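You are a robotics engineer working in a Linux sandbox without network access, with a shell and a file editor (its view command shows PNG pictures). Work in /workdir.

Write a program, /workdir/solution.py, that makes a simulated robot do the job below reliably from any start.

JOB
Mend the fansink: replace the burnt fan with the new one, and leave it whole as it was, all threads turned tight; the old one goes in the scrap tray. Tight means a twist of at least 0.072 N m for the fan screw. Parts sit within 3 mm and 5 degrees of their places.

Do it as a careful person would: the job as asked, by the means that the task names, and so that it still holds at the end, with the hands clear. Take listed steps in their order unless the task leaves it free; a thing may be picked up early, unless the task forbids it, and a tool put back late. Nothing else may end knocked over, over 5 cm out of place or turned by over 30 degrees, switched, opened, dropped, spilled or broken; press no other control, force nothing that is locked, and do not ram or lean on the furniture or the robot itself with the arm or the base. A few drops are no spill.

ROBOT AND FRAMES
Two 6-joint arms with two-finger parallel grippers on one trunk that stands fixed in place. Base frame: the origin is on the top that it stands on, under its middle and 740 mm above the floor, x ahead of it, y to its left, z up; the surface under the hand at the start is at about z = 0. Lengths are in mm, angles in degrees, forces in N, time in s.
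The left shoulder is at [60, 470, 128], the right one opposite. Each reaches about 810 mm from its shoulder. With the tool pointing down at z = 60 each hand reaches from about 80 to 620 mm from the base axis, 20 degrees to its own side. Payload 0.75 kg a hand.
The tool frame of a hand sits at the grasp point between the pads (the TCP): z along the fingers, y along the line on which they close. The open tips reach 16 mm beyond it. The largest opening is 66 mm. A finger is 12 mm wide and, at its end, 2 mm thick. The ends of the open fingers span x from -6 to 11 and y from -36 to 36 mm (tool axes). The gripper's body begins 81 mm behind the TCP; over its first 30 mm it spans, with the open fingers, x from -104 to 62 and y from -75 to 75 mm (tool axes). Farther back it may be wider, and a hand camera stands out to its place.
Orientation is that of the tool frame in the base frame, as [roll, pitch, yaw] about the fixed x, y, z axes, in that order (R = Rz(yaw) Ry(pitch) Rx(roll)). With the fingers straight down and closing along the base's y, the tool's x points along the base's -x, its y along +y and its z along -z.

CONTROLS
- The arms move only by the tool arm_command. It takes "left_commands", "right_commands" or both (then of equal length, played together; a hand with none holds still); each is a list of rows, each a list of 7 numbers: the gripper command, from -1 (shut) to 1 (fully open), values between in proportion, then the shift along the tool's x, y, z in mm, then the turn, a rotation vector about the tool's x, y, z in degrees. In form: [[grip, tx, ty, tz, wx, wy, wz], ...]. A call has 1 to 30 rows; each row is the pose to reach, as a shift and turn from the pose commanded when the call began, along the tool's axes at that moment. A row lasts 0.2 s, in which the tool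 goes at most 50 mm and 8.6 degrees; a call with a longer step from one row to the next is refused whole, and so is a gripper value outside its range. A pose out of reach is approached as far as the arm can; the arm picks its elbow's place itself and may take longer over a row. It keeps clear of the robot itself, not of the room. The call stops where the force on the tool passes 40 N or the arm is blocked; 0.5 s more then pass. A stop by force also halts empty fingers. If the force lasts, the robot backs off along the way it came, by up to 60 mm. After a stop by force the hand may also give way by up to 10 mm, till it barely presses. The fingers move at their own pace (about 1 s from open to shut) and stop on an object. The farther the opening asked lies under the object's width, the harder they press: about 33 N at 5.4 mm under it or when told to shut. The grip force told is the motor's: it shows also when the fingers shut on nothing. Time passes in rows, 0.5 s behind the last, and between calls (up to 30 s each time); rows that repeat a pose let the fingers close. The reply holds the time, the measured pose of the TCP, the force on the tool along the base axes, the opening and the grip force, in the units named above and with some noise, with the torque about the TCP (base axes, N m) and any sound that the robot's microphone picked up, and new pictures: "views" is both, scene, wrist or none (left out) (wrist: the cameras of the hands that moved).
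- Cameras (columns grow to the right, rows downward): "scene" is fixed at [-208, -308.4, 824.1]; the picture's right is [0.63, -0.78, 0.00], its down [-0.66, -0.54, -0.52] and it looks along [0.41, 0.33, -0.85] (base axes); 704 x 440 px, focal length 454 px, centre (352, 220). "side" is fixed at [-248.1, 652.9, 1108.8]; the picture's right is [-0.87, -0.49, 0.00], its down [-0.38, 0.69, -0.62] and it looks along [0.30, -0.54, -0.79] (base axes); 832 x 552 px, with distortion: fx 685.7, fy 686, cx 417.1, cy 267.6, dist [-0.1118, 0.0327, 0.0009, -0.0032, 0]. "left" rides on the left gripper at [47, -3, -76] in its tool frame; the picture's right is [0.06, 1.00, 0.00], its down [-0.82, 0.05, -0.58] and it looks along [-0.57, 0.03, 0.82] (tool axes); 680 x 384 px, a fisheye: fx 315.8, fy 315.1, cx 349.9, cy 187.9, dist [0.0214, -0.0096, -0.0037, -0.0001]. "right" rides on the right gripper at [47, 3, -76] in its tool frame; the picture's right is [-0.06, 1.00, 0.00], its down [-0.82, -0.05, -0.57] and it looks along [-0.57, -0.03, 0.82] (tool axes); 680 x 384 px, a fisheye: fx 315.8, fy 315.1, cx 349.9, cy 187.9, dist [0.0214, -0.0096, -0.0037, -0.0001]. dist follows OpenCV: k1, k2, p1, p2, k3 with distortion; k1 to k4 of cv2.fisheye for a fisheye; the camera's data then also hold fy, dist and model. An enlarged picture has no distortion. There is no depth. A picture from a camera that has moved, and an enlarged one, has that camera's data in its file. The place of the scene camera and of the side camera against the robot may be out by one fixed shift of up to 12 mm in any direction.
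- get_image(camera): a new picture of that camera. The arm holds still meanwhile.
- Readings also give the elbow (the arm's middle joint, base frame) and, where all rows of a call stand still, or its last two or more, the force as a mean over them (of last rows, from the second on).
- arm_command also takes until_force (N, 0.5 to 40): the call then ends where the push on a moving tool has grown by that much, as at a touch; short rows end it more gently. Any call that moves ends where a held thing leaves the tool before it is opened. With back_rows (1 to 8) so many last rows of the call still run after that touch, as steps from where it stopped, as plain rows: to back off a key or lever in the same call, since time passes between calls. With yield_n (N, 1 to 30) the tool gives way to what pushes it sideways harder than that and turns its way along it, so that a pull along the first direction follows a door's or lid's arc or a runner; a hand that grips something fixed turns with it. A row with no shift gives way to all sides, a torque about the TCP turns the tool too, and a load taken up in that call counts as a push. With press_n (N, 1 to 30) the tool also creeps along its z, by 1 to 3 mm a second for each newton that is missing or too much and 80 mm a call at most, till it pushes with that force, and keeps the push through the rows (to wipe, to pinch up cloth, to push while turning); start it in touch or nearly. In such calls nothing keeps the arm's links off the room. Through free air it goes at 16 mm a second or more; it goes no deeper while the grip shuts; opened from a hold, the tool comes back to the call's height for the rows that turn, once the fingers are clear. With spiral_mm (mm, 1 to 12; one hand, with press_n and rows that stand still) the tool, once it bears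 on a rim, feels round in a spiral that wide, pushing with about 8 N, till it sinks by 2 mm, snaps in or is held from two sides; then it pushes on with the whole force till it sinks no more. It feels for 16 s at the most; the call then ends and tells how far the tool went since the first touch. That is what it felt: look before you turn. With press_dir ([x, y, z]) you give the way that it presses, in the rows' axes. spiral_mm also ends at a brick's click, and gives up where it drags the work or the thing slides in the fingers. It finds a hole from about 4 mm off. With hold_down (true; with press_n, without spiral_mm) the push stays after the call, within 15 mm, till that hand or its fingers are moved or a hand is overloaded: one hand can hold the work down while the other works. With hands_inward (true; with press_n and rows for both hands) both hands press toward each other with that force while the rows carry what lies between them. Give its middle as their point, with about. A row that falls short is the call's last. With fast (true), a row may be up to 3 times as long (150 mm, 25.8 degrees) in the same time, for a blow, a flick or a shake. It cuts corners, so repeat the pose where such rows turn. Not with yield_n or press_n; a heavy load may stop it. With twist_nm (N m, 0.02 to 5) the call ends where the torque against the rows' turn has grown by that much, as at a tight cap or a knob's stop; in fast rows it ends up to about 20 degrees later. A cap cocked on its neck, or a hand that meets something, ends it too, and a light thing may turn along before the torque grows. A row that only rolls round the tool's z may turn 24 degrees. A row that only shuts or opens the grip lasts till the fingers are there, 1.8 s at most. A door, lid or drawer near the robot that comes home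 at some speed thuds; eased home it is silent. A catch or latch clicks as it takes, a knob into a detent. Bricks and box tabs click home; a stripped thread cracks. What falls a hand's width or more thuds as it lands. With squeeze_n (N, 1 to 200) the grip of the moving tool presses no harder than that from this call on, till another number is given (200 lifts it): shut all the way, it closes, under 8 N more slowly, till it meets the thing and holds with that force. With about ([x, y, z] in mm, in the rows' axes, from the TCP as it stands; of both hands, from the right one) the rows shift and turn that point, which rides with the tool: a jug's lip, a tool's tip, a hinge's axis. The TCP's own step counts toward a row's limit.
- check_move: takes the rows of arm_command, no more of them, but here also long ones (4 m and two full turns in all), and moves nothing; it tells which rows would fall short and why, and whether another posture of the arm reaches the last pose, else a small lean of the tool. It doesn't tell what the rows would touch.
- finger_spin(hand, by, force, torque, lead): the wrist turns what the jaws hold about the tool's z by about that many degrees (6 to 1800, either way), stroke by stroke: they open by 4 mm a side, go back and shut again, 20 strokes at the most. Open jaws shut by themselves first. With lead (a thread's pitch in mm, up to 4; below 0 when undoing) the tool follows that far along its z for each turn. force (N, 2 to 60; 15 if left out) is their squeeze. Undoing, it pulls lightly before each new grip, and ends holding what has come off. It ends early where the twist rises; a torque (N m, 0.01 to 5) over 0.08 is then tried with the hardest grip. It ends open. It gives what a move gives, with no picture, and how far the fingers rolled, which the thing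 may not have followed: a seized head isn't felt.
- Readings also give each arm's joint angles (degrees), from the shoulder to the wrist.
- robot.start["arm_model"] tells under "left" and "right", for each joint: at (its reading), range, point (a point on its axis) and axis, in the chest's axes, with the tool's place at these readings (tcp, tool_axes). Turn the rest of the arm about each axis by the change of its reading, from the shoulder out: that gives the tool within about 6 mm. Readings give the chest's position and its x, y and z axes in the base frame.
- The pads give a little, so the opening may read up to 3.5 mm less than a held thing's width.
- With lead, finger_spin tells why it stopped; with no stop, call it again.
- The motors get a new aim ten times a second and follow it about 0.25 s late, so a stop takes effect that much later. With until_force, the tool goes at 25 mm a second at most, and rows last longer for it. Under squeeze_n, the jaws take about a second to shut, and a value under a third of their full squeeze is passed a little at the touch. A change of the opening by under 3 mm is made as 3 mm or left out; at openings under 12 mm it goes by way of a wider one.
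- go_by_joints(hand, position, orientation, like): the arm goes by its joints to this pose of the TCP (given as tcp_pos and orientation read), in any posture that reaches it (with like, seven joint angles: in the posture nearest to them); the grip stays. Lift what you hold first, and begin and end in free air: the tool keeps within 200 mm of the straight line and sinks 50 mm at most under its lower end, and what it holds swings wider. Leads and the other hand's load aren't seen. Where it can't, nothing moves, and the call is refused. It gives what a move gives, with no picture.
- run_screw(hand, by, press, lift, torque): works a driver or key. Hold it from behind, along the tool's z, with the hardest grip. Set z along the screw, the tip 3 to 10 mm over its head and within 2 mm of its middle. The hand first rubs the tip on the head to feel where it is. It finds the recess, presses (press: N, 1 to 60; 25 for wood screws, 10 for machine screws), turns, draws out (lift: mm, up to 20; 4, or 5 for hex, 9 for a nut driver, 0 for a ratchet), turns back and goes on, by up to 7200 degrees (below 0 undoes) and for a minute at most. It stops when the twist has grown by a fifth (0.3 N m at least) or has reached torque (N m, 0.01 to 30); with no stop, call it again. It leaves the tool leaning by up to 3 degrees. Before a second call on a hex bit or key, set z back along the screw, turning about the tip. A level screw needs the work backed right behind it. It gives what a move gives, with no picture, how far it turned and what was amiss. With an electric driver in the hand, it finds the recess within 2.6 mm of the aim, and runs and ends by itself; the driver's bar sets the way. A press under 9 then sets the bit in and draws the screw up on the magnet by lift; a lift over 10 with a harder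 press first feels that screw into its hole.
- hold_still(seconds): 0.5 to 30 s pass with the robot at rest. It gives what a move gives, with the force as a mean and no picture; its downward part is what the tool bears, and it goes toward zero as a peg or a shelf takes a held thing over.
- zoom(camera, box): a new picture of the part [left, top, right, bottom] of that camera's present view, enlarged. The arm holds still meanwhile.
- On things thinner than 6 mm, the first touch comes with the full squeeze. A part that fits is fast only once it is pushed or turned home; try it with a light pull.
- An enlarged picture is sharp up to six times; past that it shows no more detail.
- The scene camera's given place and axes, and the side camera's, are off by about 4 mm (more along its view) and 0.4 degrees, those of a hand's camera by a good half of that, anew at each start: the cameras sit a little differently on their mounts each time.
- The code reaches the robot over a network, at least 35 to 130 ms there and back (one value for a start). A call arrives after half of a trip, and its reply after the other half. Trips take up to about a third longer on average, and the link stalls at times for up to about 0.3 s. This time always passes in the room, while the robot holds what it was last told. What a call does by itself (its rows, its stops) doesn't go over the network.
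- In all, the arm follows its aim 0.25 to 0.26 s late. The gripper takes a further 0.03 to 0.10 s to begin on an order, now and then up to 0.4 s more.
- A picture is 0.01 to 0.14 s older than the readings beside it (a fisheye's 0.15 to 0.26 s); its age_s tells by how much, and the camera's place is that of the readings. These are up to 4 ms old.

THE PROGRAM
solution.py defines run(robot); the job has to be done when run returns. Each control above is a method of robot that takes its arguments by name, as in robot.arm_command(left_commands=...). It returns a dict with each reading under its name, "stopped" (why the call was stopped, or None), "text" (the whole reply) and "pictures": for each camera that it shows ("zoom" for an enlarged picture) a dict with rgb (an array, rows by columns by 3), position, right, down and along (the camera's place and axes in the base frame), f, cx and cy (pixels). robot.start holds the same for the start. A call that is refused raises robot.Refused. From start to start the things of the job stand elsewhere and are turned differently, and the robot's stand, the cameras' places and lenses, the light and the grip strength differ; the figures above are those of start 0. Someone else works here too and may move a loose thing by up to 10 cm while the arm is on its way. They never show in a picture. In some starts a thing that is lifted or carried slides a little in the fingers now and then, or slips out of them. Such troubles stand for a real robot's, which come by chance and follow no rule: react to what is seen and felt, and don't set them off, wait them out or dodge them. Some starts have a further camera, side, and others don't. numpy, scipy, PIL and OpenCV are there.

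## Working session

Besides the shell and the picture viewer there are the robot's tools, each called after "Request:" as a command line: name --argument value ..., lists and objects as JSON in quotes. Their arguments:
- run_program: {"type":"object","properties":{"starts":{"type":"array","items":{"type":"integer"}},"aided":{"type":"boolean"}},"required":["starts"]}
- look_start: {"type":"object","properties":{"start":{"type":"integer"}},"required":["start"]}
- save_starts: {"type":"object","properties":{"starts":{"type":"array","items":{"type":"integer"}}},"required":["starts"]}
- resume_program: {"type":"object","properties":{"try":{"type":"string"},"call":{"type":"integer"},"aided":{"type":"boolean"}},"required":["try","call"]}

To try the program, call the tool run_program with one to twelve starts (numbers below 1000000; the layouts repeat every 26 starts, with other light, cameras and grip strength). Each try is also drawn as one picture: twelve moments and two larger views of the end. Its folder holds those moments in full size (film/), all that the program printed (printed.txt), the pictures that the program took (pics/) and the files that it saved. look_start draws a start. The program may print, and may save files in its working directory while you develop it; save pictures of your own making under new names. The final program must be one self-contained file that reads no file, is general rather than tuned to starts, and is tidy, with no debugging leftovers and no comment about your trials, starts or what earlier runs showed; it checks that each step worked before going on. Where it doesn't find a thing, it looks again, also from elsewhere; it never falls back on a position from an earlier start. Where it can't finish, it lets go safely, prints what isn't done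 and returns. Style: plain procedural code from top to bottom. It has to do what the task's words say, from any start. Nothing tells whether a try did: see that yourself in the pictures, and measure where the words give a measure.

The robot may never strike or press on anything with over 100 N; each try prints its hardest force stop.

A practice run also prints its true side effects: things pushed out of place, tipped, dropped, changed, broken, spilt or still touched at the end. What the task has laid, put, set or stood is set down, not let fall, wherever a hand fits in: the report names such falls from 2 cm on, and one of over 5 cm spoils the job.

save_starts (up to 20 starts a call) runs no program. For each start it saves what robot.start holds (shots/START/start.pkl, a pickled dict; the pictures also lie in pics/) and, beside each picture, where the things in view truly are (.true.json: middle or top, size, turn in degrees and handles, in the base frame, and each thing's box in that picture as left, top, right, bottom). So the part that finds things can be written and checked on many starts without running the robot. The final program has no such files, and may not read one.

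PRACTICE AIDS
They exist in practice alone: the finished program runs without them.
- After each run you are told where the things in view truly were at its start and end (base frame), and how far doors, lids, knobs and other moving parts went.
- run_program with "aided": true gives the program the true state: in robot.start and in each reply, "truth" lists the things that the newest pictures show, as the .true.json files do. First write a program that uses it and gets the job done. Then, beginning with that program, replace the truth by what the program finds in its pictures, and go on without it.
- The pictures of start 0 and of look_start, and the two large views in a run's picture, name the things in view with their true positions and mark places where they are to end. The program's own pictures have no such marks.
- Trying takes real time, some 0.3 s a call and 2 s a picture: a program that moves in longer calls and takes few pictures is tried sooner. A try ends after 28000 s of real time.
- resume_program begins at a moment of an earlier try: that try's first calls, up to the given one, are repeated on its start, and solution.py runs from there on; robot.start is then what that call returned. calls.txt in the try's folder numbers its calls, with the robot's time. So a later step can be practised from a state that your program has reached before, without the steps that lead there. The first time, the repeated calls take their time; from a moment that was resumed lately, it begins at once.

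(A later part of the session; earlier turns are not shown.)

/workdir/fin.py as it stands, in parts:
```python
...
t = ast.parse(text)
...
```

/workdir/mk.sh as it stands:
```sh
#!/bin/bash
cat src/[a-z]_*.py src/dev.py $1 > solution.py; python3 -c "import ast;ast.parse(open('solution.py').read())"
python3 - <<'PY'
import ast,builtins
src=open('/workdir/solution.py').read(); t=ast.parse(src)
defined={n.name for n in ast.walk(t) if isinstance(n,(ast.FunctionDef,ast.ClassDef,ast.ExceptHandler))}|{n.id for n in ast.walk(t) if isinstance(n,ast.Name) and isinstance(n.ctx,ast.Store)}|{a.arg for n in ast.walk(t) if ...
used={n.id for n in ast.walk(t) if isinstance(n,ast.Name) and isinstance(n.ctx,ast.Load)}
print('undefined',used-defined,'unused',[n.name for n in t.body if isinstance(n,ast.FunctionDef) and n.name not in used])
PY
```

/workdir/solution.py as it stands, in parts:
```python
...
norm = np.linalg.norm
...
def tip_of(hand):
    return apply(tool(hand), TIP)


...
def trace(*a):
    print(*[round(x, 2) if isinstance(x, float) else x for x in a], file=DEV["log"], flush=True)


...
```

```bash
cd /workdir; cp -r src w/src_v7; python3 fin.py >/dev/null; cp solution.py w/final_v3.py; cat > x20.py <<'E'

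import inspect, zlib
_command = command
INJ = {"done": False, "gone": 0.0, "last": None}


def all_truth(robot):
    T = robot.get_image(camera="scene").get("truth", [])
    for cam in ("left", "right"):
        T += [t for t in robot.get_image(camera=cam).get("truth", []) if not any(u["name"] == t["name"] and u.get("centre") == t.get("centre") for u in T)]
    return [(t["name"][-5:], *map(int, t["centre"]), int(t["yaw"]), t["tilt"]) for t in T if t["name"] in WATCH]


def command(hand, rows, **options):
    if not INJ["done"] and hand["grip"] < 0 and hand["width"] > 20 and any(f.function == STAGE for f in inspect.stack(0)):
        rng = np.random.default_rng(zlib.crc32(str(hand["robot"].start.get("left_tcp_pos")).encode()) + SEED)
        at, before = rng.uniform(*SPAN), np.zeros(3)
        for k, r in enumerate(rows):
            step = norm(np.array(r[1:4]) - before); before = np.array(r[1:4])
            INJ["gone"] += step if len(rows) > 1 else max(step - 1.5, 0)
            if INJ["gone"] > at:
                INJ["done"] = True
                g = min(1.0, 2 * (hand["width"] + 5) / 66 - 1)
                rows = rows[:k] + [[g, *r[1:]] for r in rows[k:k + 2]]
                rows += [rows[-1]]
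                _command(hand, rows, **options)
                reply = _command(hand, [[-1, 0, 0, 0, 0, 0, 0]] * 5)
                reply["stopped"] = "the held thing left the tool"
                trace("DROP", at, tip_of(hand))
                print("DROP", round(at), tip_of(hand).round(), all_truth(hand["robot"]))
                return reply
    return _command(hand, rows, **options)


_save = save


def save(name, *things):
    _save(name, *things)
    if name == UNTIL:
        raise SystemExit


_run = run


def run(robot):
    try:
        _run(robot)
    except SystemExit:
        print("stage done", all_truth(robot))
E
echo 'STAGE, SPAN, SEED, UNTIL, WATCH = "scrap_old_fan", (15, 300), 0, "s2.pkl", ("fan screw", "finger guard", "burnt fan")' > w/inj.py; ./mk.sh "w/inj.py x20.py"
```

```text
undefined {'inspect', 'zlib'} unused []
```

Request:
run_program --starts '[1,3,4,6,7,8,9,10,11,12]' --aided true

```text
start 1: the program ran to its end; ended at 281 s after 203 calls; force stops 0; side effects: none; picture: runs/066_start1/film.png
truly, at the start (base frame, mm): server heat sink middle [110.0, -50.0, 39.0], turned -90.0 degrees; new fan middle [99.0, -233.0, 13.0], turned 16.0 degrees; finger guard middle [110.0, -50.0, 66.0], turned -90.0 degrees; fan screw middle [134.0, -75.0, 54.0], turned -90.0 degrees; burnt fan middle [110.0, -50.0, 51.0], turned -90.0 degrees; scrap tray top [104.0, 216.0, 4.0], turned -53.0 degrees; fansink leaflet middle [363.0, 201.0, 133.0], turned -97.0 degrees; cold plate leaflet middle [346.0, -258.0, 133.0], turned 90.0 degrees; dust cap middle [535.0, 121.0, 10.0], turned 90.0 degrees; dust cap middle [535.0, 179.0, 10.0], turned 90.0 degrees; scrap tray middle [104.0, 216.0, 18.0], turned -53.0 degrees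; short cross screwdriver middle [-10.0, -283.0, 69.0], turned -90.0 degrees; manifold block middle [580.0, -355.0, 8.0], turned 90.0 degrees; copper base plate middle [580.0, -210.0, 9.0], turned 90.0 degrees; skived fin insert middle [695.0, 0.0, 7.0], turned 90.0 degrees; skived fin insert middle [695.0, -75.0, 7.0], turned 90.0 degrees
truly, at the end (base frame, mm): server heat sink middle [110.0, -50.0, 39.0], turned -90.0 degrees; new fan middle [99.0, -233.0, 13.0], turned 16.0 degrees; finger guard middle [131.0, 183.0, 33.0], turned -55.0 degrees; fan screw middle [97.0, 190.0, 24.0], turned 178.0 degrees; fan screw middle [165.0, 178.0, 24.0], turned 178.0 degrees; burnt fan middle [131.0, 184.0, 17.0], turned -56.0 degrees; scrap tray top [104.0, 216.0, 4.0], turned -53.0 degrees; short cross screwdriver middle [-10.0, -283.0, 69.0], turned -90.0 degrees; scrap tray middle [104.0, 216.0, 18.0], turned -53.0 degrees; fansink leaflet middle [363.0, 201.0, 133.0], turned -97.0 degrees; cold plate leaflet middle [346.0, -258.0, 133.0], turned 90.0 degrees
DROP 300 [105. 211.  92.] [('guard', 131, 183, 33, -55, 0), ('screw', 97, 190, 24, 178, 4), ('screw', 165, 178, 24, 178, 0), ('t fan', 131, 184, 17, -56, 0)]
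stage done [('guard', 131, 183, 33, -55, 0), ('screw', 97, 190, 24, 178, 4), ('screw', 165, 178, 24, 178, 0), ('t fan', 131, 184, 17, -56, 0)]

start 3: the program ran to its end; ended at 359 s after 286 calls; force stops 0; side effects: none; picture: runs/066_start3/film.png
truly, at the start (base frame, mm): server heat sink middle [110.0, 0.0, 39.0], turned -90.0 degrees; new fan middle [150.0, -161.0, 13.0], turned 67.0 degrees; finger guard middle [110.0, 0.0, 66.0], turned -90.0 degrees; fan screw middle [86.0, 24.0, 54.0], turned -90.0 degrees; fan screw middle [134.0, -25.0, 54.0], turned -90.0 degrees; burnt fan middle [110.0, 0.0, 51.0], turned -90.0 degrees; scrap tray top [25.0, 174.0, 4.0], turned -74.0 degrees; cold plate leaflet middle [336.0, -210.0, 133.0], turned 90.0 degrees; fansink leaflet middle [290.0, 296.0, 133.0], turned -93.0 degrees; dust cap middle [535.0, 171.0, 10.0], turned 90.0 degrees; dust cap middle [535.0, 229.0, 10.0], turned 90.0 degrees; hose fitting middle [615.0, 176.0, 23.0], turned 90.0 degrees; hex driver middle [602.0, 340.0, 69.0], turned 90.0 degrees; hose fitting middle [615.0, 224.0, 23.0], turned 90.0 degrees; copper base plate middle [580.0, -160.0, 9.0], turned 90.0 degrees; socket screw middle [695.0, 155.0, 18.0], turned 90.0 degrees
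truly, at the end (base frame, mm): server heat sink middle [110.0, 0.0, 39.0], turned -90.0 degrees; new fan middle [150.0, -161.0, 13.0], turned 67.0 degrees; finger guard middle [31.0, 171.0, 33.0], turned -101.0 degrees; fan screw middle [12.0, 200.0, 24.0], turned 114.0 degrees; fan screw middle [50.0, 142.0, 24.0], turned 79.0 degrees; burnt fan middle [30.0, 171.0, 17.0], turned -102.0 degrees; scrap tray top [25.0, 174.0, 4.0], turned -74.0 degrees; short cross screwdriver middle [-10.0, -233.0, 69.0], turned -90.0 degrees; fansink leaflet middle [290.0, 296.0, 133.0], turned -93.0 degrees; scrap tray middle [25.0, 174.0, 18.0], turned -74.0 degrees; cold plate leaflet middle [336.0, -210.0, 133.0], turned 90.0 degrees
DROP 106 [107.  95. 103.] [('guard', 99, 35, 67, -101, 0), ('screw', 80, 64, 54, 114, 0), ('screw', 117, 6, 58, 80, 3), ('t fan', 98, 35, 51, -102, 0)]
stage done [('guard', 31, 171, 33, -101, 0), ('screw', 12, 200, 24, 114, 0), ('screw', 50, 142, 24, 79, 0), ('t fan', 30, 171, 17, -102, 0)]

start 4: the program ran to its end; ended at 324 s after 224 calls; force stops 0; side effects: fc burnt was dropped, not set down; picture: runs/066_start4/film.png
truly, at the start (base frame, mm): server heat sink middle [110.0, 0.0, 39.0], turned -90.0 degrees; new fan middle [127.0, -157.0, 13.0], turned 129.0 degrees; finger guard middle [110.0, 0.0, 66.0], turned -90.0 degrees; burnt fan middle [110.0, 0.0, 51.0], turned -90.0 degrees; scrap tray top [81.0, 203.0, 4.0], turned -89.0 degrees; fansink leaflet middle [340.0, 294.0, 133.0], turned -74.0 degrees; cold plate leaflet middle [336.0, -210.0, 133.0], turned 90.0 degrees; dust cap middle [535.0, 171.0, 10.0], turned 90.0 degrees; dust cap middle [535.0, 229.0, 10.0], turned 90.0 degrees; manifold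 block middle [580.0, -305.0, 8.0], turned 90.0 degrees; scrap tray middle [81.0, 203.0, 18.0], turned -89.0 degrees; hex driver middle [601.0, 341.0, 69.0], turned 90.0 degrees; copper base plate middle [580.0, -160.0, 9.0], turned 90.0 degrees
truly, at the end (base frame, mm): server heat sink middle [110.0, 0.0, 39.0], turned -90.0 degrees; new fan middle [127.0, -157.0, 13.0], turned 129.0 degrees; finger guard middle [129.0, 87.0, 34.0], turned -84.0 degrees; fan screw middle [103.0, 108.0, 20.0], turned 130.0 degrees; fan screw middle [156.0, 64.0, 28.0], turned -103.0 degrees; burnt fan middle [129.0, 84.0, 18.0], turned -85.0 degrees; scrap tray top [81.0, 206.0, 4.0], turned -88.0 degrees; short cross screwdriver middle [-10.0, -233.0, 69.0], turned -90.0 degrees; scrap tray middle [81.0, 206.0, 18.0], turned -88.0 degrees; fansink leaflet middle [340.0, 294.0, 133.0], turned -74.0 degrees; cold plate leaflet middle [336.0, -210.0, 133.0], turned 90.0 degrees
DROP 134 [109. 131.  97.] [('guard', 129, 87, 34, -84, 11), ('screw', 103, 108, 20, 130, 13), ('screw', 156, 64, 28, -103, 12), ('t fan', 129, 84, 18, -85, 11)]
Stopped: the guard was not found. Not done: undo the screws and put the burnt fan in the scrap tray, fit the new fan, put the guard back, run the screws in, tighten the screws and put the screwdriver back.

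start 6: the program ran to its end; ended at 302 s after 224 calls; force stops 0; side effects: none; picture: runs/066_start6/film.png
truly, at the start (base frame, mm): server heat sink middle [110.0, 0.0, 39.0], turned -90.0 degrees; new fan middle [99.0, -296.0, 13.0], turned 6.0 degrees; finger guard middle [110.0, 0.0, 66.0], turned -90.0 degrees; burnt fan middle [110.0, 0.0, 51.0], turned -90.0 degrees; scrap tray top [54.0, 206.0, 4.0], turned -81.0 degrees; cold plate leaflet middle [336.0, -210.0, 133.0], turned 90.0 degrees; dust cap middle [535.0, 171.0, 10.0], turned 90.0 degrees; fansink leaflet middle [330.0, 289.0, 133.0], turned -101.0 degrees; dust cap middle [535.0, 229.0, 10.0], turned 90.0 degrees; hose fitting middle [615.0, 176.0, 23.0], turned 90.0 degrees; hose fitting middle [615.0, 224.0, 23.0], turned 90.0 degrees; copper base plate middle [580.0, -160.0, 9.0], turned 90.0 degrees; manifold block middle [580.0, -305.0, 8.0], turned 90.0 degrees; hex driver middle [602.0, 340.0, 69.0], turned 90.0 degrees; skived fin insert middle [695.0, 50.0, 7.0], turned 90.0 degrees; socket screw middle [695.0, 185.0, 18.0], turned 90.0 degrees
truly, at the end (base frame, mm): server heat sink middle [110.0, 0.0, 39.0], turned -90.0 degrees; new fan middle [99.0, -296.0, 13.0], turned 6.0 degrees; finger guard middle [55.0, 205.0, 33.0], turned -90.0 degrees; fan screw middle [31.0, 230.0, 24.0], turned 142.0 degrees; fan screw middle [79.0, 180.0, 24.0], turned 146.0 degrees; burnt fan middle [55.0, 205.0, 17.0], turned -90.0 degrees; scrap tray top [54.0, 206.0, 4.0], turned -81.0 degrees; short cross screwdriver middle [-10.0, -233.0, 69.0], turned -90.0 degrees; scrap tray middle [54.0, 206.0, 18.0], turned -81.0 degrees; fansink leaflet middle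 [330.0, 289.0, 133.0], turned -101.0 degrees; cold plate leaflet middle [336.0, -210.0, 133.0], turned 90.0 degrees
DROP 291 [ 66. 197.  74.] [('guard', 55, 205, 33, -90, 0), ('screw', 31, 230, 24, 142, 0), ('screw', 79, 180, 24, 146, 0), ('t fan', 55, 205, 17, -90, 0)]
stage done [('guard', 55, 205, 33, -90, 0), ('screw', 31, 230, 24, 142, 0), ('screw', 79, 180, 24, 146, 0), ('t fan', 55, 205, 17, -90, 0)]

start 7: the program ran to its end; ended at 589 s after 446 calls; force stops 0; side effects: none; picture: runs/066_start7/film.png
truly, at the start (base frame, mm): server heat sink middle [110.0, 0.0, 39.0], turned -90.0 degrees; new fan middle [162.0, -193.0, 13.0], turned -78.0 degrees; finger guard middle [110.0, 0.0, 66.0], turned -90.0 degrees; fan screw middle [86.0, 24.0, 54.0], turned -90.0 degrees; fan screw middle [134.0, -25.0, 54.0], turned -90.0 degrees; burnt fan middle [110.0, 0.0, 51.0], turned -90.0 degrees; scrap tray top [22.0, 255.0, 4.0], turned -102.0 degrees; cold plate leaflet middle [336.0, -210.0, 133.0], turned 90.0 degrees; fansink leaflet middle [276.0, 320.0, 133.0], turned -96.0 degrees; dust cap middle [535.0, 229.0, 10.0], turned 90.0 degrees; dust cap middle [535.0, 171.0, 10.0], turned 90.0 degrees; copper base plate middle [580.0, -160.0, 9.0], turned 90.0 degrees; hex driver middle [602.0, 340.0, 69.0], turned 90.0 degrees; hose fitting middle [615.0, 224.0, 23.0], turned 90.0 degrees; hose fitting middle [615.0, 176.0, 23.0], turned 90.0 degrees; manifold block middle [580.0, -305.0, 8.0], turned 90.0 degrees
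truly, at the end (base frame, mm): server heat sink middle [110.0, 0.0, 39.0], turned -90.0 degrees; new fan middle [162.0, -193.0, 13.0], turned -78.0 degrees; finger guard middle [23.0, 252.0, 33.0], turned -90.0 degrees; fan screw middle [-1.0, 277.0, 24.0], turned 19.0 degrees; fan screw middle [48.0, 228.0, 24.0], turned 20.0 degrees; burnt fan middle [23.0, 252.0, 17.0], turned -90.0 degrees; scrap tray top [22.0, 255.0, 4.0], turned -102.0 degrees; short cross screwdriver middle [-10.0, -233.0, 69.0], turned -90.0 degrees; fansink leaflet middle [276.0, 320.0, 133.0], turned -96.0 degrees; scrap tray middle [22.0, 255.0, 18.0], turned -102.0 degrees; cold plate leaflet middle [336.0, -210.0, 133.0], turned 90.0 degrees
DROP 66 [115.  52. 102.] [('guard', 110, 0, 67, -90, 0), ('screw', 86, 25, 57, 135, 0), ('screw', 135, -24, 57, 144, 0), ('t fan', 110, 1, 51, -90, 0)]
stage done [('guard', 23, 252, 33, -90, 0), ('screw', -1, 277, 24, 19, 0), ('screw', 48, 228, 24, 20, 0), ('t fan', 23, 252, 17, -90, 0)]

start 8: the program ran to its end; ended at 575 s after 445 calls; force stops 0; side effects: none; picture: runs/066_start8/film.png
truly, at the start (base frame, mm): server heat sink middle [110.0, 0.0, 39.0], turned -90.0 degrees; new fan middle [91.0, -159.0, 13.0], turned -95.0 degrees; finger guard middle [110.0, 0.0, 66.0], turned -90.0 degrees; fan screw middle [134.0, -25.0, 54.0], turned -90.0 degrees; burnt fan middle [110.0, 0.0, 51.0], turned -90.0 degrees; scrap tray top [48.0, 204.0, 4.0], turned -112.0 degrees; cold plate leaflet middle [342.0, -212.0, 133.0], turned 91.0 degrees; fansink leaflet middle [347.0, 253.0, 133.0], turned -75.0 degrees; copper base plate middle [580.0, -160.0, 9.0], turned 90.0 degrees; manifold block middle [580.0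, -305.0, 8.0], turned 90.0 degrees; scrap tray middle [48.0, 204.0, 18.0], turned -112.0 degrees; short cross screwdriver middle [-10.0, -233.0, 69.0], turned -90.0 degrees; hex driver middle [602.0, 340.0, 69.0], turned 90.0 degrees; fibre gasket middle [685.0, -160.0, 18.0], turned 90.0 degrees; hose fitting middle [615.0, 176.0, 23.0], turned 90.0 degrees; hose fitting middle [615.0, 224.0, 23.0], turned 90.0 degrees
truly, at the end (base frame, mm): server heat sink middle [110.0, 0.0, 39.0], turned -90.0 degrees; new fan middle [91.0, -159.0, 13.0], turned -95.0 degrees; finger guard middle [48.0, 203.0, 33.0], turned -90.0 degrees; fan screw middle [24.0, 228.0, 24.0], turned 26.0 degrees; fan screw middle [73.0, 179.0, 24.0], turned 17.0 degrees; burnt fan middle [48.0, 203.0, 17.0], turned -90.0 degrees; scrap tray top [48.0, 204.0, 4.0], turned -112.0 degrees; short cross screwdriver middle [-10.0, -233.0, 69.0], turned -90.0 degrees; scrap tray middle [48.0, 204.0, 18.0], turned -112.0 degrees; cold plate leaflet middle [342.0, -212.0, 133.0], turned 91.0 degrees; fansink leaflet middle [347.0, 253.0, 133.0], turned -75.0 degrees
DROP 43 [101.  -3. 100.] [('guard', 110, 0, 67, -90, 0), ('screw', 85, 24, 57, 144, 0), ('screw', 135, -24, 57, 131, 0), ('t fan', 110, 0, 51, -90, 0)]
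stage done [('guard', 48, 203, 33, -90, 0), ('screw', 24, 228, 24, 26, 0), ('screw', 73, 179, 24, 17, 0), ('t fan', 48, 203, 17, -90, 0)]

start 9: the program ran to its end; ended at 305 s after 223 calls; force stops 0; side effects: none; picture: runs/066_start9/film.png
truly, at the start (base frame, mm): server heat sink middle [110.0, 0.0, 39.0], turned -90.0 degrees; new fan middle [127.0, -178.0, 13.0], turned -139.0 degrees; finger guard middle [110.0, 0.0, 66.0], turned -90.0 degrees; burnt fan middle [110.0, 0.0, 51.0], turned -90.0 degrees; scrap tray top [8.0, 173.0, 4.0], turned -80.0 degrees; fansink leaflet middle [306.0, 337.0, 133.0], turned -80.0 degrees; dust cap middle [535.0, 171.0, 10.0], turned 90.0 degrees; cold plate leaflet middle [336.0, -210.0, 133.0], turned 90.0 degrees; manifold block middle [580.0, -305.0, 8.0], turned 90.0 degrees; hose fitting middle [615.0, 224.0, 23.0], turned 90.0 degrees; hex driver middle [601.0, 341.0, 69.0], turned 90.0 degrees; scrap tray middle [8.0, 173.0, 18.0], turned -80.0 degrees; copper base plate middle [580.0, -160.0, 9.0], turned 90.0 degrees; skived fin insert middle [695.0, 50.0, 7.0], turned 90.0 degrees
truly, at the end (base frame, mm): server heat sink middle [110.0, 0.0, 39.0], turned -90.0 degrees; new fan middle [127.0, -178.0, 13.0], turned -139.0 degrees; finger guard middle [16.0, 175.0, 33.0], turned -90.0 degrees; fan screw middle [-9.0, 199.0, 24.0], turned 137.0 degrees; fan screw middle [40.0, 151.0, 24.0], turned 145.0 degrees; burnt fan middle [16.0, 175.0, 17.0], turned -90.0 degrees; scrap tray top [8.0, 173.0, 4.0], turned -80.0 degrees; short cross screwdriver middle [-10.0, -233.0, 69.0], turned -90.0 degrees; fansink leaflet middle [306.0, 337.0, 133.0], turned -80.0 degrees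; scrap tray middle [8.0, 173.0, 18.0], turned -80.0 degrees; cold plate leaflet middle [336.0, -210.0, 133.0], turned 90.0 degrees
DROP 284 [ 18. 167.  65.] [('guard', 16, 175, 33, -90, 0), ('screw', -9, 199, 24, 137, 0), ('screw', 40, 151, 24, 145, 0), ('t fan', 16, 175, 17, -90, 0)]
stage done [('guard', 16, 175, 33, -90, 0), ('screw', -9, 199, 24, 137, 0), ('screw', 40, 151, 24, 145, 0), ('t fan', 16, 175, 17, -90, 0)]

start 10: the program ran to its end; ended at 292 s after 210 calls; force stops 0; side effects: none; picture: runs/066_start10/film.png
truly, at the start (base frame, mm): server heat sink middle [110.0, -50.0, 39.0], turned -90.0 degrees; new fan middle [134.0, -285.0, 13.0], turned -27.0 degrees; finger guard middle [110.0, -50.0, 66.0], turned -90.0 degrees; fan screw middle [85.0, -26.0, 54.0], turned -90.0 degrees; fan screw middle [134.0, -75.0, 54.0], turned -90.0 degrees; burnt fan middle [110.0, -50.0, 51.0], turned -90.0 degrees; scrap tray top [72.0, 170.0, 4.0], turned -60.0 degrees; cold plate leaflet middle [349.0, -267.0, 133.0], turned 93.0 degrees; fansink leaflet middle [303.0, 244.0, 133.0], turned -94.0 degrees; short cross screwdriver middle [-10.0, -283.0, 69.0], turned -90.0 degrees; scrap tray middle [72.0, 170.0, 18.0], turned -60.0 degrees; dust cap middle [535.0, 121.0, 10.0], turned 90.0 degrees; dust cap middle [535.0, 179.0, 10.0], turned 90.0 degrees; hose fitting middle [615.0, 126.0, 23.0], turned 90.0 degrees; copper base plate middle [580.0, -210.0, 9.0], turned 90.0 degrees; manifold block middle [580.0, -355.0, 8.0], turned 90.0 degrees
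truly, at the end (base frame, mm): server heat sink middle [110.0, -50.0, 39.0], turned -90.0 degrees; new fan middle [134.0, -285.0, 13.0], turned -27.0 degrees; finger guard middle [81.0, 149.0, 33.0], turned -89.0 degrees; fan screw middle [33.0, 67.0, 3.0], turned -13.0 degrees; fan screw middle [107.0, 125.0, 24.0], turned 158.0 degrees; burnt fan middle [85.0, 151.0, 17.0], turned -94.0 degrees; scrap tray top [72.0, 170.0, 4.0], turned -60.0 degrees; short cross screwdriver middle [-10.0, -283.0, 69.0], turned -90.0 degrees; fansink leaflet middle [303.0, 244.0, 133.0], turned -94.0 degrees; scrap tray middle [72.0, 170.0, 18.0], turned -60.0 degrees; cold plate leaflet middle [349.0, -267.0, 133.0], turned 93.0 degrees
DROP 286 [ 70. 174.  92.] [('guard', 81, 149, 33, -89, 0), ('screw', 33, 67, 3, -13, 86), ('screw', 107, 125, 24, 158, 3), ('t fan', 85, 151, 17, -94, 0)]
stage done [('guard', 81, 149, 33, -89, 0), ('screw', 33, 67, 3, -13, 86), ('screw', 107, 125, 24, 158, 3), ('t fan', 85, 151, 17, -94, 0)]

start 11: the program ran to its end; ended at 333 s after 233 calls; force stops 0; side effects: none; picture: runs/066_start11/film.png
truly, at the start (base frame, mm): server heat sink middle [110.0, 0.0, 39.0], turned -90.0 degrees; new fan middle [114.0, -269.0, 13.0], turned 38.0 degrees; finger guard middle [110.0, 0.0, 66.0], turned -90.0 degrees; fan screw middle [86.0, 24.0, 54.0], turned -90.0 degrees; fan screw middle [134.0, -25.0, 54.0], turned -90.0 degrees; burnt fan middle [110.0, 0.0, 51.0], turned -90.0 degrees; scrap tray top [60.0, 229.0, 4.0], turned -112.0 degrees; cold plate leaflet middle [336.0, -210.0, 133.0], turned 90.0 degrees; fansink leaflet middle [298.0, 258.0, 133.0], turned -93.0 degrees; copper base plate middle [580.0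, -160.0, 9.0], turned 90.0 degrees; short cross screwdriver middle [-10.0, -233.0, 69.0], turned -90.0 degrees; scrap tray middle [60.0, 229.0, 18.0], turned -112.0 degrees; manifold block middle [580.0, -305.0, 8.0], turned 90.0 degrees; dust cap middle [535.0, 229.0, 10.0], turned 90.0 degrees; fibre gasket middle [685.0, -160.0, 18.0], turned 90.0 degrees; hose fitting middle [615.0, 176.0, 23.0], turned 90.0 degrees
truly, at the end (base frame, mm): server heat sink middle [110.0, 0.0, 39.0], turned -90.0 degrees; new fan middle [114.0, -269.0, 13.0], turned 38.0 degrees; finger guard middle [139.0, 119.0, 40.0], turned -83.0 degrees; fan screw middle [109.0, 140.0, 45.0], turned 150.0 degrees; fan screw middle [154.0, 97.0, 16.0], turned 127.0 degrees; burnt fan middle [129.0, 118.0, 28.0], turned -83.0 degrees; scrap tray top [59.0, 229.0, 4.0], turned -112.0 degrees; short cross screwdriver middle [-10.0, -233.0, 69.0], turned -90.0 degrees; fansink leaflet middle [298.0, 258.0, 133.0], turned -93.0 degrees; scrap tray middle [59.0, 229.0, 18.0], turned -112.0 degrees; cold plate leaflet middle [336.0, -210.0, 133.0], turned 90.0 degrees
DROP 179 [102. 162.  95.] [('guard', 139, 119, 40, -83, 37), ('screw', 109, 140, 45, 150, 37), ('screw', 154, 97, 16, 127, 40), ('t fan', 129, 118, 28, -83, 37)]
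Stopped: the guard was not found. Not done: undo the screws and put the burnt fan in the scrap tray, fit the new fan, put the guard back, run the screws in, tighten the screws and put the screwdriver back.

start 12: the program ran to its end; ended at 330 s after 251 calls; force stops 0; side effects: none; picture: runs/066_start12/film.png
truly, at the start (base frame, mm): server heat sink middle [110.0, 0.0, 39.0], turned -90.0 degrees; new fan middle [165.0, -188.0, 13.0], turned 69.0 degrees; finger guard middle [110.0, 0.0, 66.0], turned -90.0 degrees; fan screw middle [85.0, 24.0, 54.0], turned -90.0 degrees; fan screw middle [134.0, -25.0, 54.0], turned -90.0 degrees; burnt fan middle [110.0, 0.0, 51.0], turned -90.0 degrees; scrap tray top [30.0, 239.0, 4.0], turned -103.0 degrees; fansink leaflet middle [291.0, 347.0, 133.0], turned -101.0 degrees; cold plate leaflet middle [336.0, -210.0, 133.0], turned 90.0 degrees; dust cap middle [535.0, 229.0, 10.0], turned 90.0 degrees; dust cap middle [535.0, 171.0, 10.0], turned 90.0 degrees; hex driver middle [601.0, 341.0, 69.0], turned 90.0 degrees; hose fitting middle [615.0, 224.0, 23.0], turned 90.0 degrees; hose fitting middle [615.0, 176.0, 23.0], turned 90.0 degrees; short cross screwdriver middle [-10.0, -233.0, 69.0], turned -90.0 degrees; socket screw middle [695.0, 215.0, 18.0], turned 90.0 degrees
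truly, at the end (base frame, mm): server heat sink middle [110.0, 0.0, 39.0], turned -90.0 degrees; new fan middle [165.0, -188.0, 13.0], turned 69.0 degrees; finger guard middle [36.0, 217.0, 33.0], turned -89.0 degrees; fan screw middle [12.0, 242.0, 24.0], turned 126.0 degrees; fan screw middle [62.0, 192.0, 24.0], turned 143.0 degrees; burnt fan middle [38.0, 217.0, 17.0], turned -89.0 degrees; scrap tray top [30.0, 239.0, 4.0], turned -103.0 degrees; short cross screwdriver middle [-10.0, -233.0, 69.0], turned -90.0 degrees; fansink leaflet middle [291.0, 347.0, 133.0], turned -101.0 degrees; scrap tray middle [30.0, 239.0, 18.0], turned -103.0 degrees; cold plate leaflet middle [336.0, -210.0, 133.0], turned 90.0 degrees
DROP 251 [ 47. 227. 103.] [('guard', 66, 178, 64, -86, 0), ('screw', 40, 201, 51, 110, 0), ('screw', 92, 155, 51, 142, 0), ('t fan', 66, 177, 48, -87, 0)]
stage done [('guard', 36, 217, 33, -89, 0), ('screw', 12, 242, 24, 126, 0), ('screw', 62, 192, 24, 143, 4), ('t fan', 38, 217, 17, -89, 0)]
```

```bash
cd /workdir; echo 'STAGE, SPAN, SEED, UNTIL, WATCH = "return_guard", (10, 330), 1, "s4.pkl", ("fan screw", "finger guard")' > w/inj.py; ./mk.sh "w/inj.py x20.py"
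```

```text
undefined {'inspect', 'zlib'} unused []
```

Request:
run_program --starts '[1,3,4,6,7,8,9,11]' --aided true

```text
start 1: the program ran to its end; ended at 438 s after 347 calls; force stops 0; side effects: none; picture: runs/067_start1/film.png
truly, at the start (base frame, mm): server heat sink middle [110.0, -50.0, 39.0], turned -90.0 degrees; new fan middle [99.0, -233.0, 13.0], turned 16.0 degrees; finger guard middle [110.0, -50.0, 66.0], turned -90.0 degrees; fan screw middle [134.0, -75.0, 54.0], turned -90.0 degrees; burnt fan middle [110.0, -50.0, 51.0], turned -90.0 degrees; scrap tray top [104.0, 216.0, 4.0], turned -53.0 degrees; fansink leaflet middle [363.0, 201.0, 133.0], turned -97.0 degrees; cold plate leaflet middle [346.0, -258.0, 133.0], turned 90.0 degrees; dust cap middle [535.0, 121.0, 10.0], turned 90.0 degrees; dust cap middle [535.0, 179.0, 10.0], turned 90.0 degrees; scrap tray middle [104.0, 216.0, 18.0], turned -53.0 degrees; short cross screwdriver middle [-10.0, -283.0, 69.0], turned -90.0 degrees; manifold block middle [580.0, -355.0, 8.0], turned 90.0 degrees; copper base plate middle [580.0, -210.0, 9.0], turned 90.0 degrees; skived fin insert middle [695.0, 0.0, 7.0], turned 90.0 degrees; skived fin insert middle [695.0, -75.0, 7.0], turned 90.0 degrees
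truly, at the end (base frame, mm): server heat sink middle [110.0, -50.0, 39.0], turned -90.0 degrees; new fan middle [110.0, -50.0, 51.0], turned -90.0 degrees; finger guard middle [157.0, 35.0, 9.0], turned -100.0 degrees; fan screw middle [136.0, 70.0, 19.0], turned 173.0 degrees; fan screw middle [179.0, 46.0, 13.0], turned -173.0 degrees; burnt fan middle [114.0, 214.0, 17.0], turned -89.0 degrees; scrap tray top [104.0, 216.0, 4.0], turned -53.0 degrees; short cross screwdriver middle [-10.0, -283.0, 69.0], turned -90.0 degrees; scrap tray middle [104.0, 216.0, 18.0], turned -53.0 degrees; fansink leaflet middle [363.0, 201.0, 133.0], turned -97.0 degrees; cold plate leaflet middle [346.0, -258.0, 133.0], turned 90.0 degrees
DROP 278 [136.  -9. 104.] [('guard', 157, 35, 9, -100, 11), ('screw', 136, 70, 19, 173, 27), ('screw', 179, 46, 13, -173, 97)]
Stopped: the guard was not found. Not done: put the guard back, run the screws in, tighten the screws and put the screwdriver back.

start 3: the program ran to its end; ended at 476 s after 403 calls; force stops 0; side effects: none; picture: runs/067_start3/film.png
truly, at the start (base frame, mm): server heat sink middle [110.0, 0.0, 39.0], turned -90.0 degrees; new fan middle [150.0, -161.0, 13.0], turned 67.0 degrees; finger guard middle [110.0, 0.0, 66.0], turned -90.0 degrees; fan screw middle [86.0, 24.0, 54.0], turned -90.0 degrees; fan screw middle [134.0, -25.0, 54.0], turned -90.0 degrees; burnt fan middle [110.0, 0.0, 51.0], turned -90.0 degrees; scrap tray top [25.0, 174.0, 4.0], turned -74.0 degrees; cold plate leaflet middle [336.0, -210.0, 133.0], turned 90.0 degrees; fansink leaflet middle [290.0, 296.0, 133.0], turned -93.0 degrees; dust cap middle [535.0, 171.0, 10.0], turned 90.0 degrees; dust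 cap middle [535.0, 229.0, 10.0], turned 90.0 degrees; hose fitting middle [615.0, 176.0, 23.0], turned 90.0 degrees; hex driver middle [602.0, 340.0, 69.0], turned 90.0 degrees; hose fitting middle [615.0, 224.0, 23.0], turned 90.0 degrees; copper base plate middle [580.0, -160.0, 9.0], turned 90.0 degrees; socket screw middle [695.0, 155.0, 18.0], turned 90.0 degrees
truly, at the end (base frame, mm): server heat sink middle [110.0, 0.0, 39.0], turned -90.0 degrees; new fan middle [110.0, 0.0, 51.0], turned -90.0 degrees; finger guard middle [110.0, 0.0, 67.0], turned -90.0 degrees; fan screw middle [85.0, 25.0, 57.0], turned 110.0 degrees; fan screw middle [134.0, -24.0, 57.0], turned 144.0 degrees; burnt fan middle [32.0, 171.0, 17.0], turned -90.0 degrees; scrap tray top [25.0, 174.0, 4.0], turned -74.0 degrees; short cross screwdriver middle [-10.0, -233.0, 69.0], turned -90.0 degrees; fansink leaflet middle [290.0, 296.0, 133.0], turned -93.0 degrees; scrap tray middle [25.0, 174.0, 18.0], turned -74.0 degrees; cold plate leaflet middle [336.0, -210.0, 133.0], turned 90.0 degrees
DROP 70 [ 44. 158. 106.] [('guard', 32, 171, 33, -90, 0), ('screw', 8, 192, 48, 145, 15), ('screw', 57, 147, 24, 145, 0)]
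stage done [('guard', 110, 0, 67, -90, 0), ('screw', 85, 25, 57, 110, 0), ('screw', 134, -24, 57, 144, 0)]

start 4: the program ran to its end; ended at 438 s after 347 calls; force stops 0; side effects: none; picture: runs/067_start4/film.png
truly, at the start (base frame, mm): server heat sink middle [110.0, 0.0, 39.0], turned -90.0 degrees; new fan middle [127.0, -157.0, 13.0], turned 129.0 degrees; finger guard middle [110.0, 0.0, 66.0], turned -90.0 degrees; burnt fan middle [110.0, 0.0, 51.0], turned -90.0 degrees; scrap tray top [81.0, 203.0, 4.0], turned -89.0 degrees; fansink leaflet middle [340.0, 294.0, 133.0], turned -74.0 degrees; cold plate leaflet middle [336.0, -210.0, 133.0], turned 90.0 degrees; dust cap middle [535.0, 171.0, 10.0], turned 90.0 degrees; dust cap middle [535.0, 229.0, 10.0], turned 90.0 degrees; manifold block middle [580.0, -305.0, 8.0], turned 90.0 degrees; scrap tray middle [81.0, 203.0, 18.0], turned -89.0 degrees; hex driver middle [601.0, 341.0, 69.0], turned 90.0 degrees; copper base plate middle [580.0, -160.0, 9.0], turned 90.0 degrees
truly, at the end (base frame, mm): server heat sink middle [110.0, 0.0, 39.0], turned -90.0 degrees; new fan middle [110.0, 1.0, 51.0], turned -90.0 degrees; finger guard middle [110.0, 1.0, 67.0], turned -90.0 degrees; fan screw middle [85.0, 25.0, 57.0], turned 139.0 degrees; fan screw middle [134.0, -24.0, 57.0], turned 158.0 degrees; burnt fan middle [80.0, 202.0, 17.0], turned -90.0 degrees; scrap tray top [81.0, 203.0, 4.0], turned -89.0 degrees; short cross screwdriver middle [-10.0, -233.0, 69.0], turned -90.0 degrees; scrap tray middle [81.0, 203.0, 18.0], turned -89.0 degrees; fansink leaflet middle [340.0, 294.0, 133.0], turned -74.0 degrees; cold plate leaflet middle [336.0, -210.0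, 133.0], turned 90.0 degrees
DROP 306 [110.   8.  89.] [('guard', 110, 1, 67, -90, 0), ('screw', 85, 25, 57, 139, 0), ('screw', 134, -24, 57, 158, 0)]
stage done [('guard', 110, 1, 67, -90, 0), ('screw', 85, 25, 57, 139, 0), ('screw', 134, -24, 57, 158, 0)]

start 6: the program ran to its end; ended at 439 s after 338 calls; force stops 0; side effects: none; picture: runs/067_start6/film.png
truly, at the start (base frame, mm): server heat sink middle [110.0, 0.0, 39.0], turned -90.0 degrees; new fan middle [99.0, -296.0, 13.0], turned 6.0 degrees; finger guard middle [110.0, 0.0, 66.0], turned -90.0 degrees; burnt fan middle [110.0, 0.0, 51.0], turned -90.0 degrees; scrap tray top [54.0, 206.0, 4.0], turned -81.0 degrees; cold plate leaflet middle [336.0, -210.0, 133.0], turned 90.0 degrees; dust cap middle [535.0, 171.0, 10.0], turned 90.0 degrees; fansink leaflet middle [330.0, 289.0, 133.0], turned -101.0 degrees; dust cap middle [535.0, 229.0, 10.0], turned 90.0 degrees; hose fitting middle [615.0, 176.0, 23.0], turned 90.0 degrees; hose fitting middle [615.0, 224.0, 23.0], turned 90.0 degrees; copper base plate middle [580.0, -160.0, 9.0], turned 90.0 degrees; manifold block middle [580.0, -305.0, 8.0], turned 90.0 degrees; hex driver middle [602.0, 340.0, 69.0], turned 90.0 degrees; skived fin insert middle [695.0, 50.0, 7.0], turned 90.0 degrees; socket screw middle [695.0, 185.0, 18.0], turned 90.0 degrees
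truly, at the end (base frame, mm): server heat sink middle [110.0, 0.0, 39.0], turned -90.0 degrees; new fan middle [109.0, 0.0, 51.0], turned -90.0 degrees; finger guard middle [118.0, 66.0, 24.0], turned -87.0 degrees; fan screw middle [92.0, 109.0, 3.0], turned 175.0 degrees; fan screw middle [145.0, 40.0, 30.0], turned -178.0 degrees; burnt fan middle [56.0, 208.0, 17.0], turned -90.0 degrees; scrap tray top [54.0, 206.0, 4.0], turned -81.0 degrees; short cross screwdriver middle [-10.0, -233.0, 69.0], turned -90.0 degrees; scrap tray middle [54.0, 206.0, 18.0], turned -81.0 degrees; fansink leaflet middle [330.0, 289.0, 133.0], turned -101.0 degrees; cold plate leaflet middle [336.0, -210.0, 133.0], turned 90.0 degrees
DROP 269 [119.  -8. 101.] [('guard', 118, 66, 24, -87, 42), ('screw', 92, 109, 3, 175, 86), ('screw', 145, 40, 30, -178, 45)]
Stopped: the guard was not found. Not done: put the guard back, run the screws in, tighten the screws and put the screwdriver back.

start 7: the program ran to its end; ended at 456 s after 389 calls; force stops 0; side effects: none; picture: runs/067_start7/film.png
truly, at the start (base frame, mm): server heat sink middle [110.0, 0.0, 39.0], turned -90.0 degrees; new fan middle [162.0, -193.0, 13.0], turned -78.0 degrees; finger guard middle [110.0, 0.0, 66.0], turned -90.0 degrees; fan screw middle [86.0, 24.0, 54.0], turned -90.0 degrees; fan screw middle [134.0, -25.0, 54.0], turned -90.0 degrees; burnt fan middle [110.0, 0.0, 51.0], turned -90.0 degrees; scrap tray top [22.0, 255.0, 4.0], turned -102.0 degrees; cold plate leaflet middle [336.0, -210.0, 133.0], turned 90.0 degrees; fansink leaflet middle [276.0, 320.0, 133.0], turned -96.0 degrees; dust cap middle [535.0, 229.0, 10.0], turned 90.0 degrees; dust cap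 middle [535.0, 171.0, 10.0], turned 90.0 degrees; copper base plate middle [580.0, -160.0, 9.0], turned 90.0 degrees; hex driver middle [602.0, 340.0, 69.0], turned 90.0 degrees; hose fitting middle [615.0, 224.0, 23.0], turned 90.0 degrees; hose fitting middle [615.0, 176.0, 23.0], turned 90.0 degrees; manifold block middle [580.0, -305.0, 8.0], turned 90.0 degrees
truly, at the end (base frame, mm): server heat sink middle [110.0, 0.0, 39.0], turned -90.0 degrees; new fan middle [110.0, 0.0, 51.0], turned -90.0 degrees; finger guard middle [110.0, 0.0, 67.0], turned -90.0 degrees; fan screw middle [85.0, 25.0, 57.0], turned 144.0 degrees; fan screw middle [134.0, -24.0, 57.0], turned 143.0 degrees; burnt fan middle [26.0, 252.0, 17.0], turned -90.0 degrees; scrap tray top [22.0, 255.0, 4.0], turned -102.0 degrees; short cross screwdriver middle [-10.0, -233.0, 69.0], turned -90.0 degrees; fansink leaflet middle [276.0, 320.0, 133.0], turned -96.0 degrees; scrap tray middle [22.0, 255.0, 18.0], turned -102.0 degrees; cold plate leaflet middle [336.0, -210.0, 133.0], turned 90.0 degrees
DROP 89 [ 46. 216. 103.] [('guard', 27, 252, 33, -90, 0), ('screw', 2, 276, 24, 142, 0), ('screw', 50, 227, 24, 135, 0)]
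stage done [('guard', 110, 0, 67, -90, 0), ('screw', 85, 25, 57, 144, 0), ('screw', 134, -24, 57, 143, 0)]

start 8: the program ran to its end; ended at 406 s after 328 calls; force stops 0; side effects: none; picture: runs/067_start8/film.png
truly, at the start (base frame, mm): server heat sink middle [110.0, 0.0, 39.0], turned -90.0 degrees; new fan middle [91.0, -159.0, 13.0], turned -95.0 degrees; finger guard middle [110.0, 0.0, 66.0], turned -90.0 degrees; fan screw middle [134.0, -25.0, 54.0], turned -90.0 degrees; burnt fan middle [110.0, 0.0, 51.0], turned -90.0 degrees; scrap tray top [48.0, 204.0, 4.0], turned -112.0 degrees; cold plate leaflet middle [342.0, -212.0, 133.0], turned 91.0 degrees; fansink leaflet middle [347.0, 253.0, 133.0], turned -75.0 degrees; copper base plate middle [580.0, -160.0, 9.0], turned 90.0 degrees; manifold block middle [580.0, -305.0, 8.0], turned 90.0 degrees; scrap tray middle [48.0, 204.0, 18.0], turned -112.0 degrees; short cross screwdriver middle [-10.0, -233.0, 69.0], turned -90.0 degrees; hex driver middle [602.0, 340.0, 69.0], turned 90.0 degrees; fibre gasket middle [685.0, -160.0, 18.0], turned 90.0 degrees; hose fitting middle [615.0, 176.0, 23.0], turned 90.0 degrees; hose fitting middle [615.0, 224.0, 23.0], turned 90.0 degrees
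truly, at the end (base frame, mm): server heat sink middle [110.0, 0.0, 39.0], turned -90.0 degrees; new fan middle [110.0, 0.0, 51.0], turned -90.0 degrees; finger guard middle [93.0, 134.0, 38.0], turned -88.0 degrees; fan screw middle [66.0, 158.0, 32.0], turned 139.0 degrees; fan screw middle [117.0, 111.0, 20.0], turned 138.0 degrees; burnt fan middle [46.0, 206.0, 17.0], turned -90.0 degrees; scrap tray top [48.0, 204.0, 4.0], turned -112.0 degrees; short cross screwdriver middle [-10.0, -233.0, 69.0], turned -90.0 degrees; scrap tray middle [48.0, 204.0, 18.0], turned -112.0 degrees; cold plate leaflet middle [341.0, -212.0, 133.0], turned 91.0 degrees; fansink leaflet middle [347.0, 253.0, 133.0], turned -75.0 degrees
DROP 171 [116.  90. 103.] [('guard', 93, 134, 38, -88, 10), ('screw', 66, 158, 32, 139, 10), ('screw', 117, 111, 20, 138, 10)]
Stopped: the guard was not found. Not done: put the guard back, run the screws in, tighten the screws and put the screwdriver back.

start 9: the program ran to its end; ended at 453 s after 353 calls; force stops 0; side effects: none; picture: runs/067_start9/film.png
truly, at the start (base frame, mm): server heat sink middle [110.0, 0.0, 39.0], turned -90.0 degrees; new fan middle [127.0, -178.0, 13.0], turned -139.0 degrees; finger guard middle [110.0, 0.0, 66.0], turned -90.0 degrees; burnt fan middle [110.0, 0.0, 51.0], turned -90.0 degrees; scrap tray top [8.0, 173.0, 4.0], turned -80.0 degrees; fansink leaflet middle [306.0, 337.0, 133.0], turned -80.0 degrees; dust cap middle [535.0, 171.0, 10.0], turned 90.0 degrees; cold plate leaflet middle [336.0, -210.0, 133.0], turned 90.0 degrees; manifold block middle [580.0, -305.0, 8.0], turned 90.0 degrees; hose fitting middle [615.0, 224.0, 23.0], turned 90.0 degrees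; hex driver middle [601.0, 341.0, 69.0], turned 90.0 degrees; scrap tray middle [8.0, 173.0, 18.0], turned -80.0 degrees; copper base plate middle [580.0, -160.0, 9.0], turned 90.0 degrees; skived fin insert middle [695.0, 50.0, 7.0], turned 90.0 degrees
truly, at the end (base frame, mm): server heat sink middle [110.0, 0.0, 39.0], turned -90.0 degrees; new fan middle [110.0, 1.0, 51.0], turned -90.0 degrees; finger guard middle [87.0, 70.0, 26.0], turned -58.0 degrees; fan screw middle [53.0, 82.0, 25.0], turned 140.0 degrees; fan screw middle [121.0, 58.0, 25.0], turned 175.0 degrees; burnt fan middle [16.0, 173.0, 17.0], turned -90.0 degrees; scrap tray top [8.0, 173.0, 4.0], turned -80.0 degrees; short cross screwdriver middle [-10.0, -233.0, 69.0], turned -90.0 degrees; fansink leaflet middle [306.0, 337.0, 133.0], turned -80.0 degrees; scrap tray middle [8.0, 173.0, 18.0], turned -80.0 degrees; cold plate leaflet middle [336.0, -210.0, 133.0], turned 90.0 degrees
DROP 247 [114.  -4. 103.] [('guard', 87, 70, 26, -58, 34), ('screw', 53, 82, 25, 140, 38), ('screw', 121, 58, 25, 175, 35)]
Stopped: the guard was not found. Not done: put the guard back, run the screws in, tighten the screws and put the screwdriver back.

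start 11: the program ran to its end; ended at 466 s after 353 calls; force stops 0; side effects: none; picture: runs/067_start11/film.png
truly, at the start (base frame, mm): server heat sink middle [110.0, 0.0, 39.0], turned -90.0 degrees; new fan middle [114.0, -269.0, 13.0], turned 38.0 degrees; finger guard middle [110.0, 0.0, 66.0], turned -90.0 degrees; fan screw middle [86.0, 24.0, 54.0], turned -90.0 degrees; fan screw middle [134.0, -25.0, 54.0], turned -90.0 degrees; burnt fan middle [110.0, 0.0, 51.0], turned -90.0 degrees; scrap tray top [60.0, 229.0, 4.0], turned -112.0 degrees; cold plate leaflet middle [336.0, -210.0, 133.0], turned 90.0 degrees; fansink leaflet middle [298.0, 258.0, 133.0], turned -93.0 degrees; copper base plate middle [580.0, -160.0, 9.0], turned 90.0 degrees; short cross screwdriver middle [-10.0, -233.0, 69.0], turned -90.0 degrees; scrap tray middle [60.0, 229.0, 18.0], turned -112.0 degrees; manifold block middle [580.0, -305.0, 8.0], turned 90.0 degrees; dust cap middle [535.0, 229.0, 10.0], turned 90.0 degrees; fibre gasket middle [685.0, -160.0, 18.0], turned 90.0 degrees; hose fitting middle [615.0, 176.0, 23.0], turned 90.0 degrees
truly, at the end (base frame, mm): server heat sink middle [110.0, 0.0, 39.0], turned -90.0 degrees; new fan middle [110.0, -1.0, 51.0], turned -90.0 degrees; finger guard middle [115.0, 19.0, 70.0], turned -87.0 degrees; fan screw middle [89.0, 42.0, 58.0], turned 142.0 degrees; fan screw middle [139.0, -7.0, 83.0], turned 128.0 degrees; burnt fan middle [67.0, 228.0, 17.0], turned -90.0 degrees; scrap tray top [60.0, 229.0, 4.0], turned -112.0 degrees; short cross screwdriver middle [-10.0, -233.0, 69.0], turned -90.0 degrees; fansink leaflet middle [298.0, 258.0, 133.0], turned -93.0 degrees;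 scrap tray middle [60.0, 229.0, 18.0], turned -112.0 degrees; cold plate leaflet middle [336.0, -210.0, 133.0], turned 90.0 degrees
DROP 300 [115.  -1. 105.] [('guard', 115, 19, 70, -87, 7), ('screw', 89, 42, 58, 142, 7), ('screw', 139, -7, 83, 128, 13)]
Stopped: the guard was not found. Not done: put the guard back, run the screws in, tighten the screws and put the screwdriver back.
```

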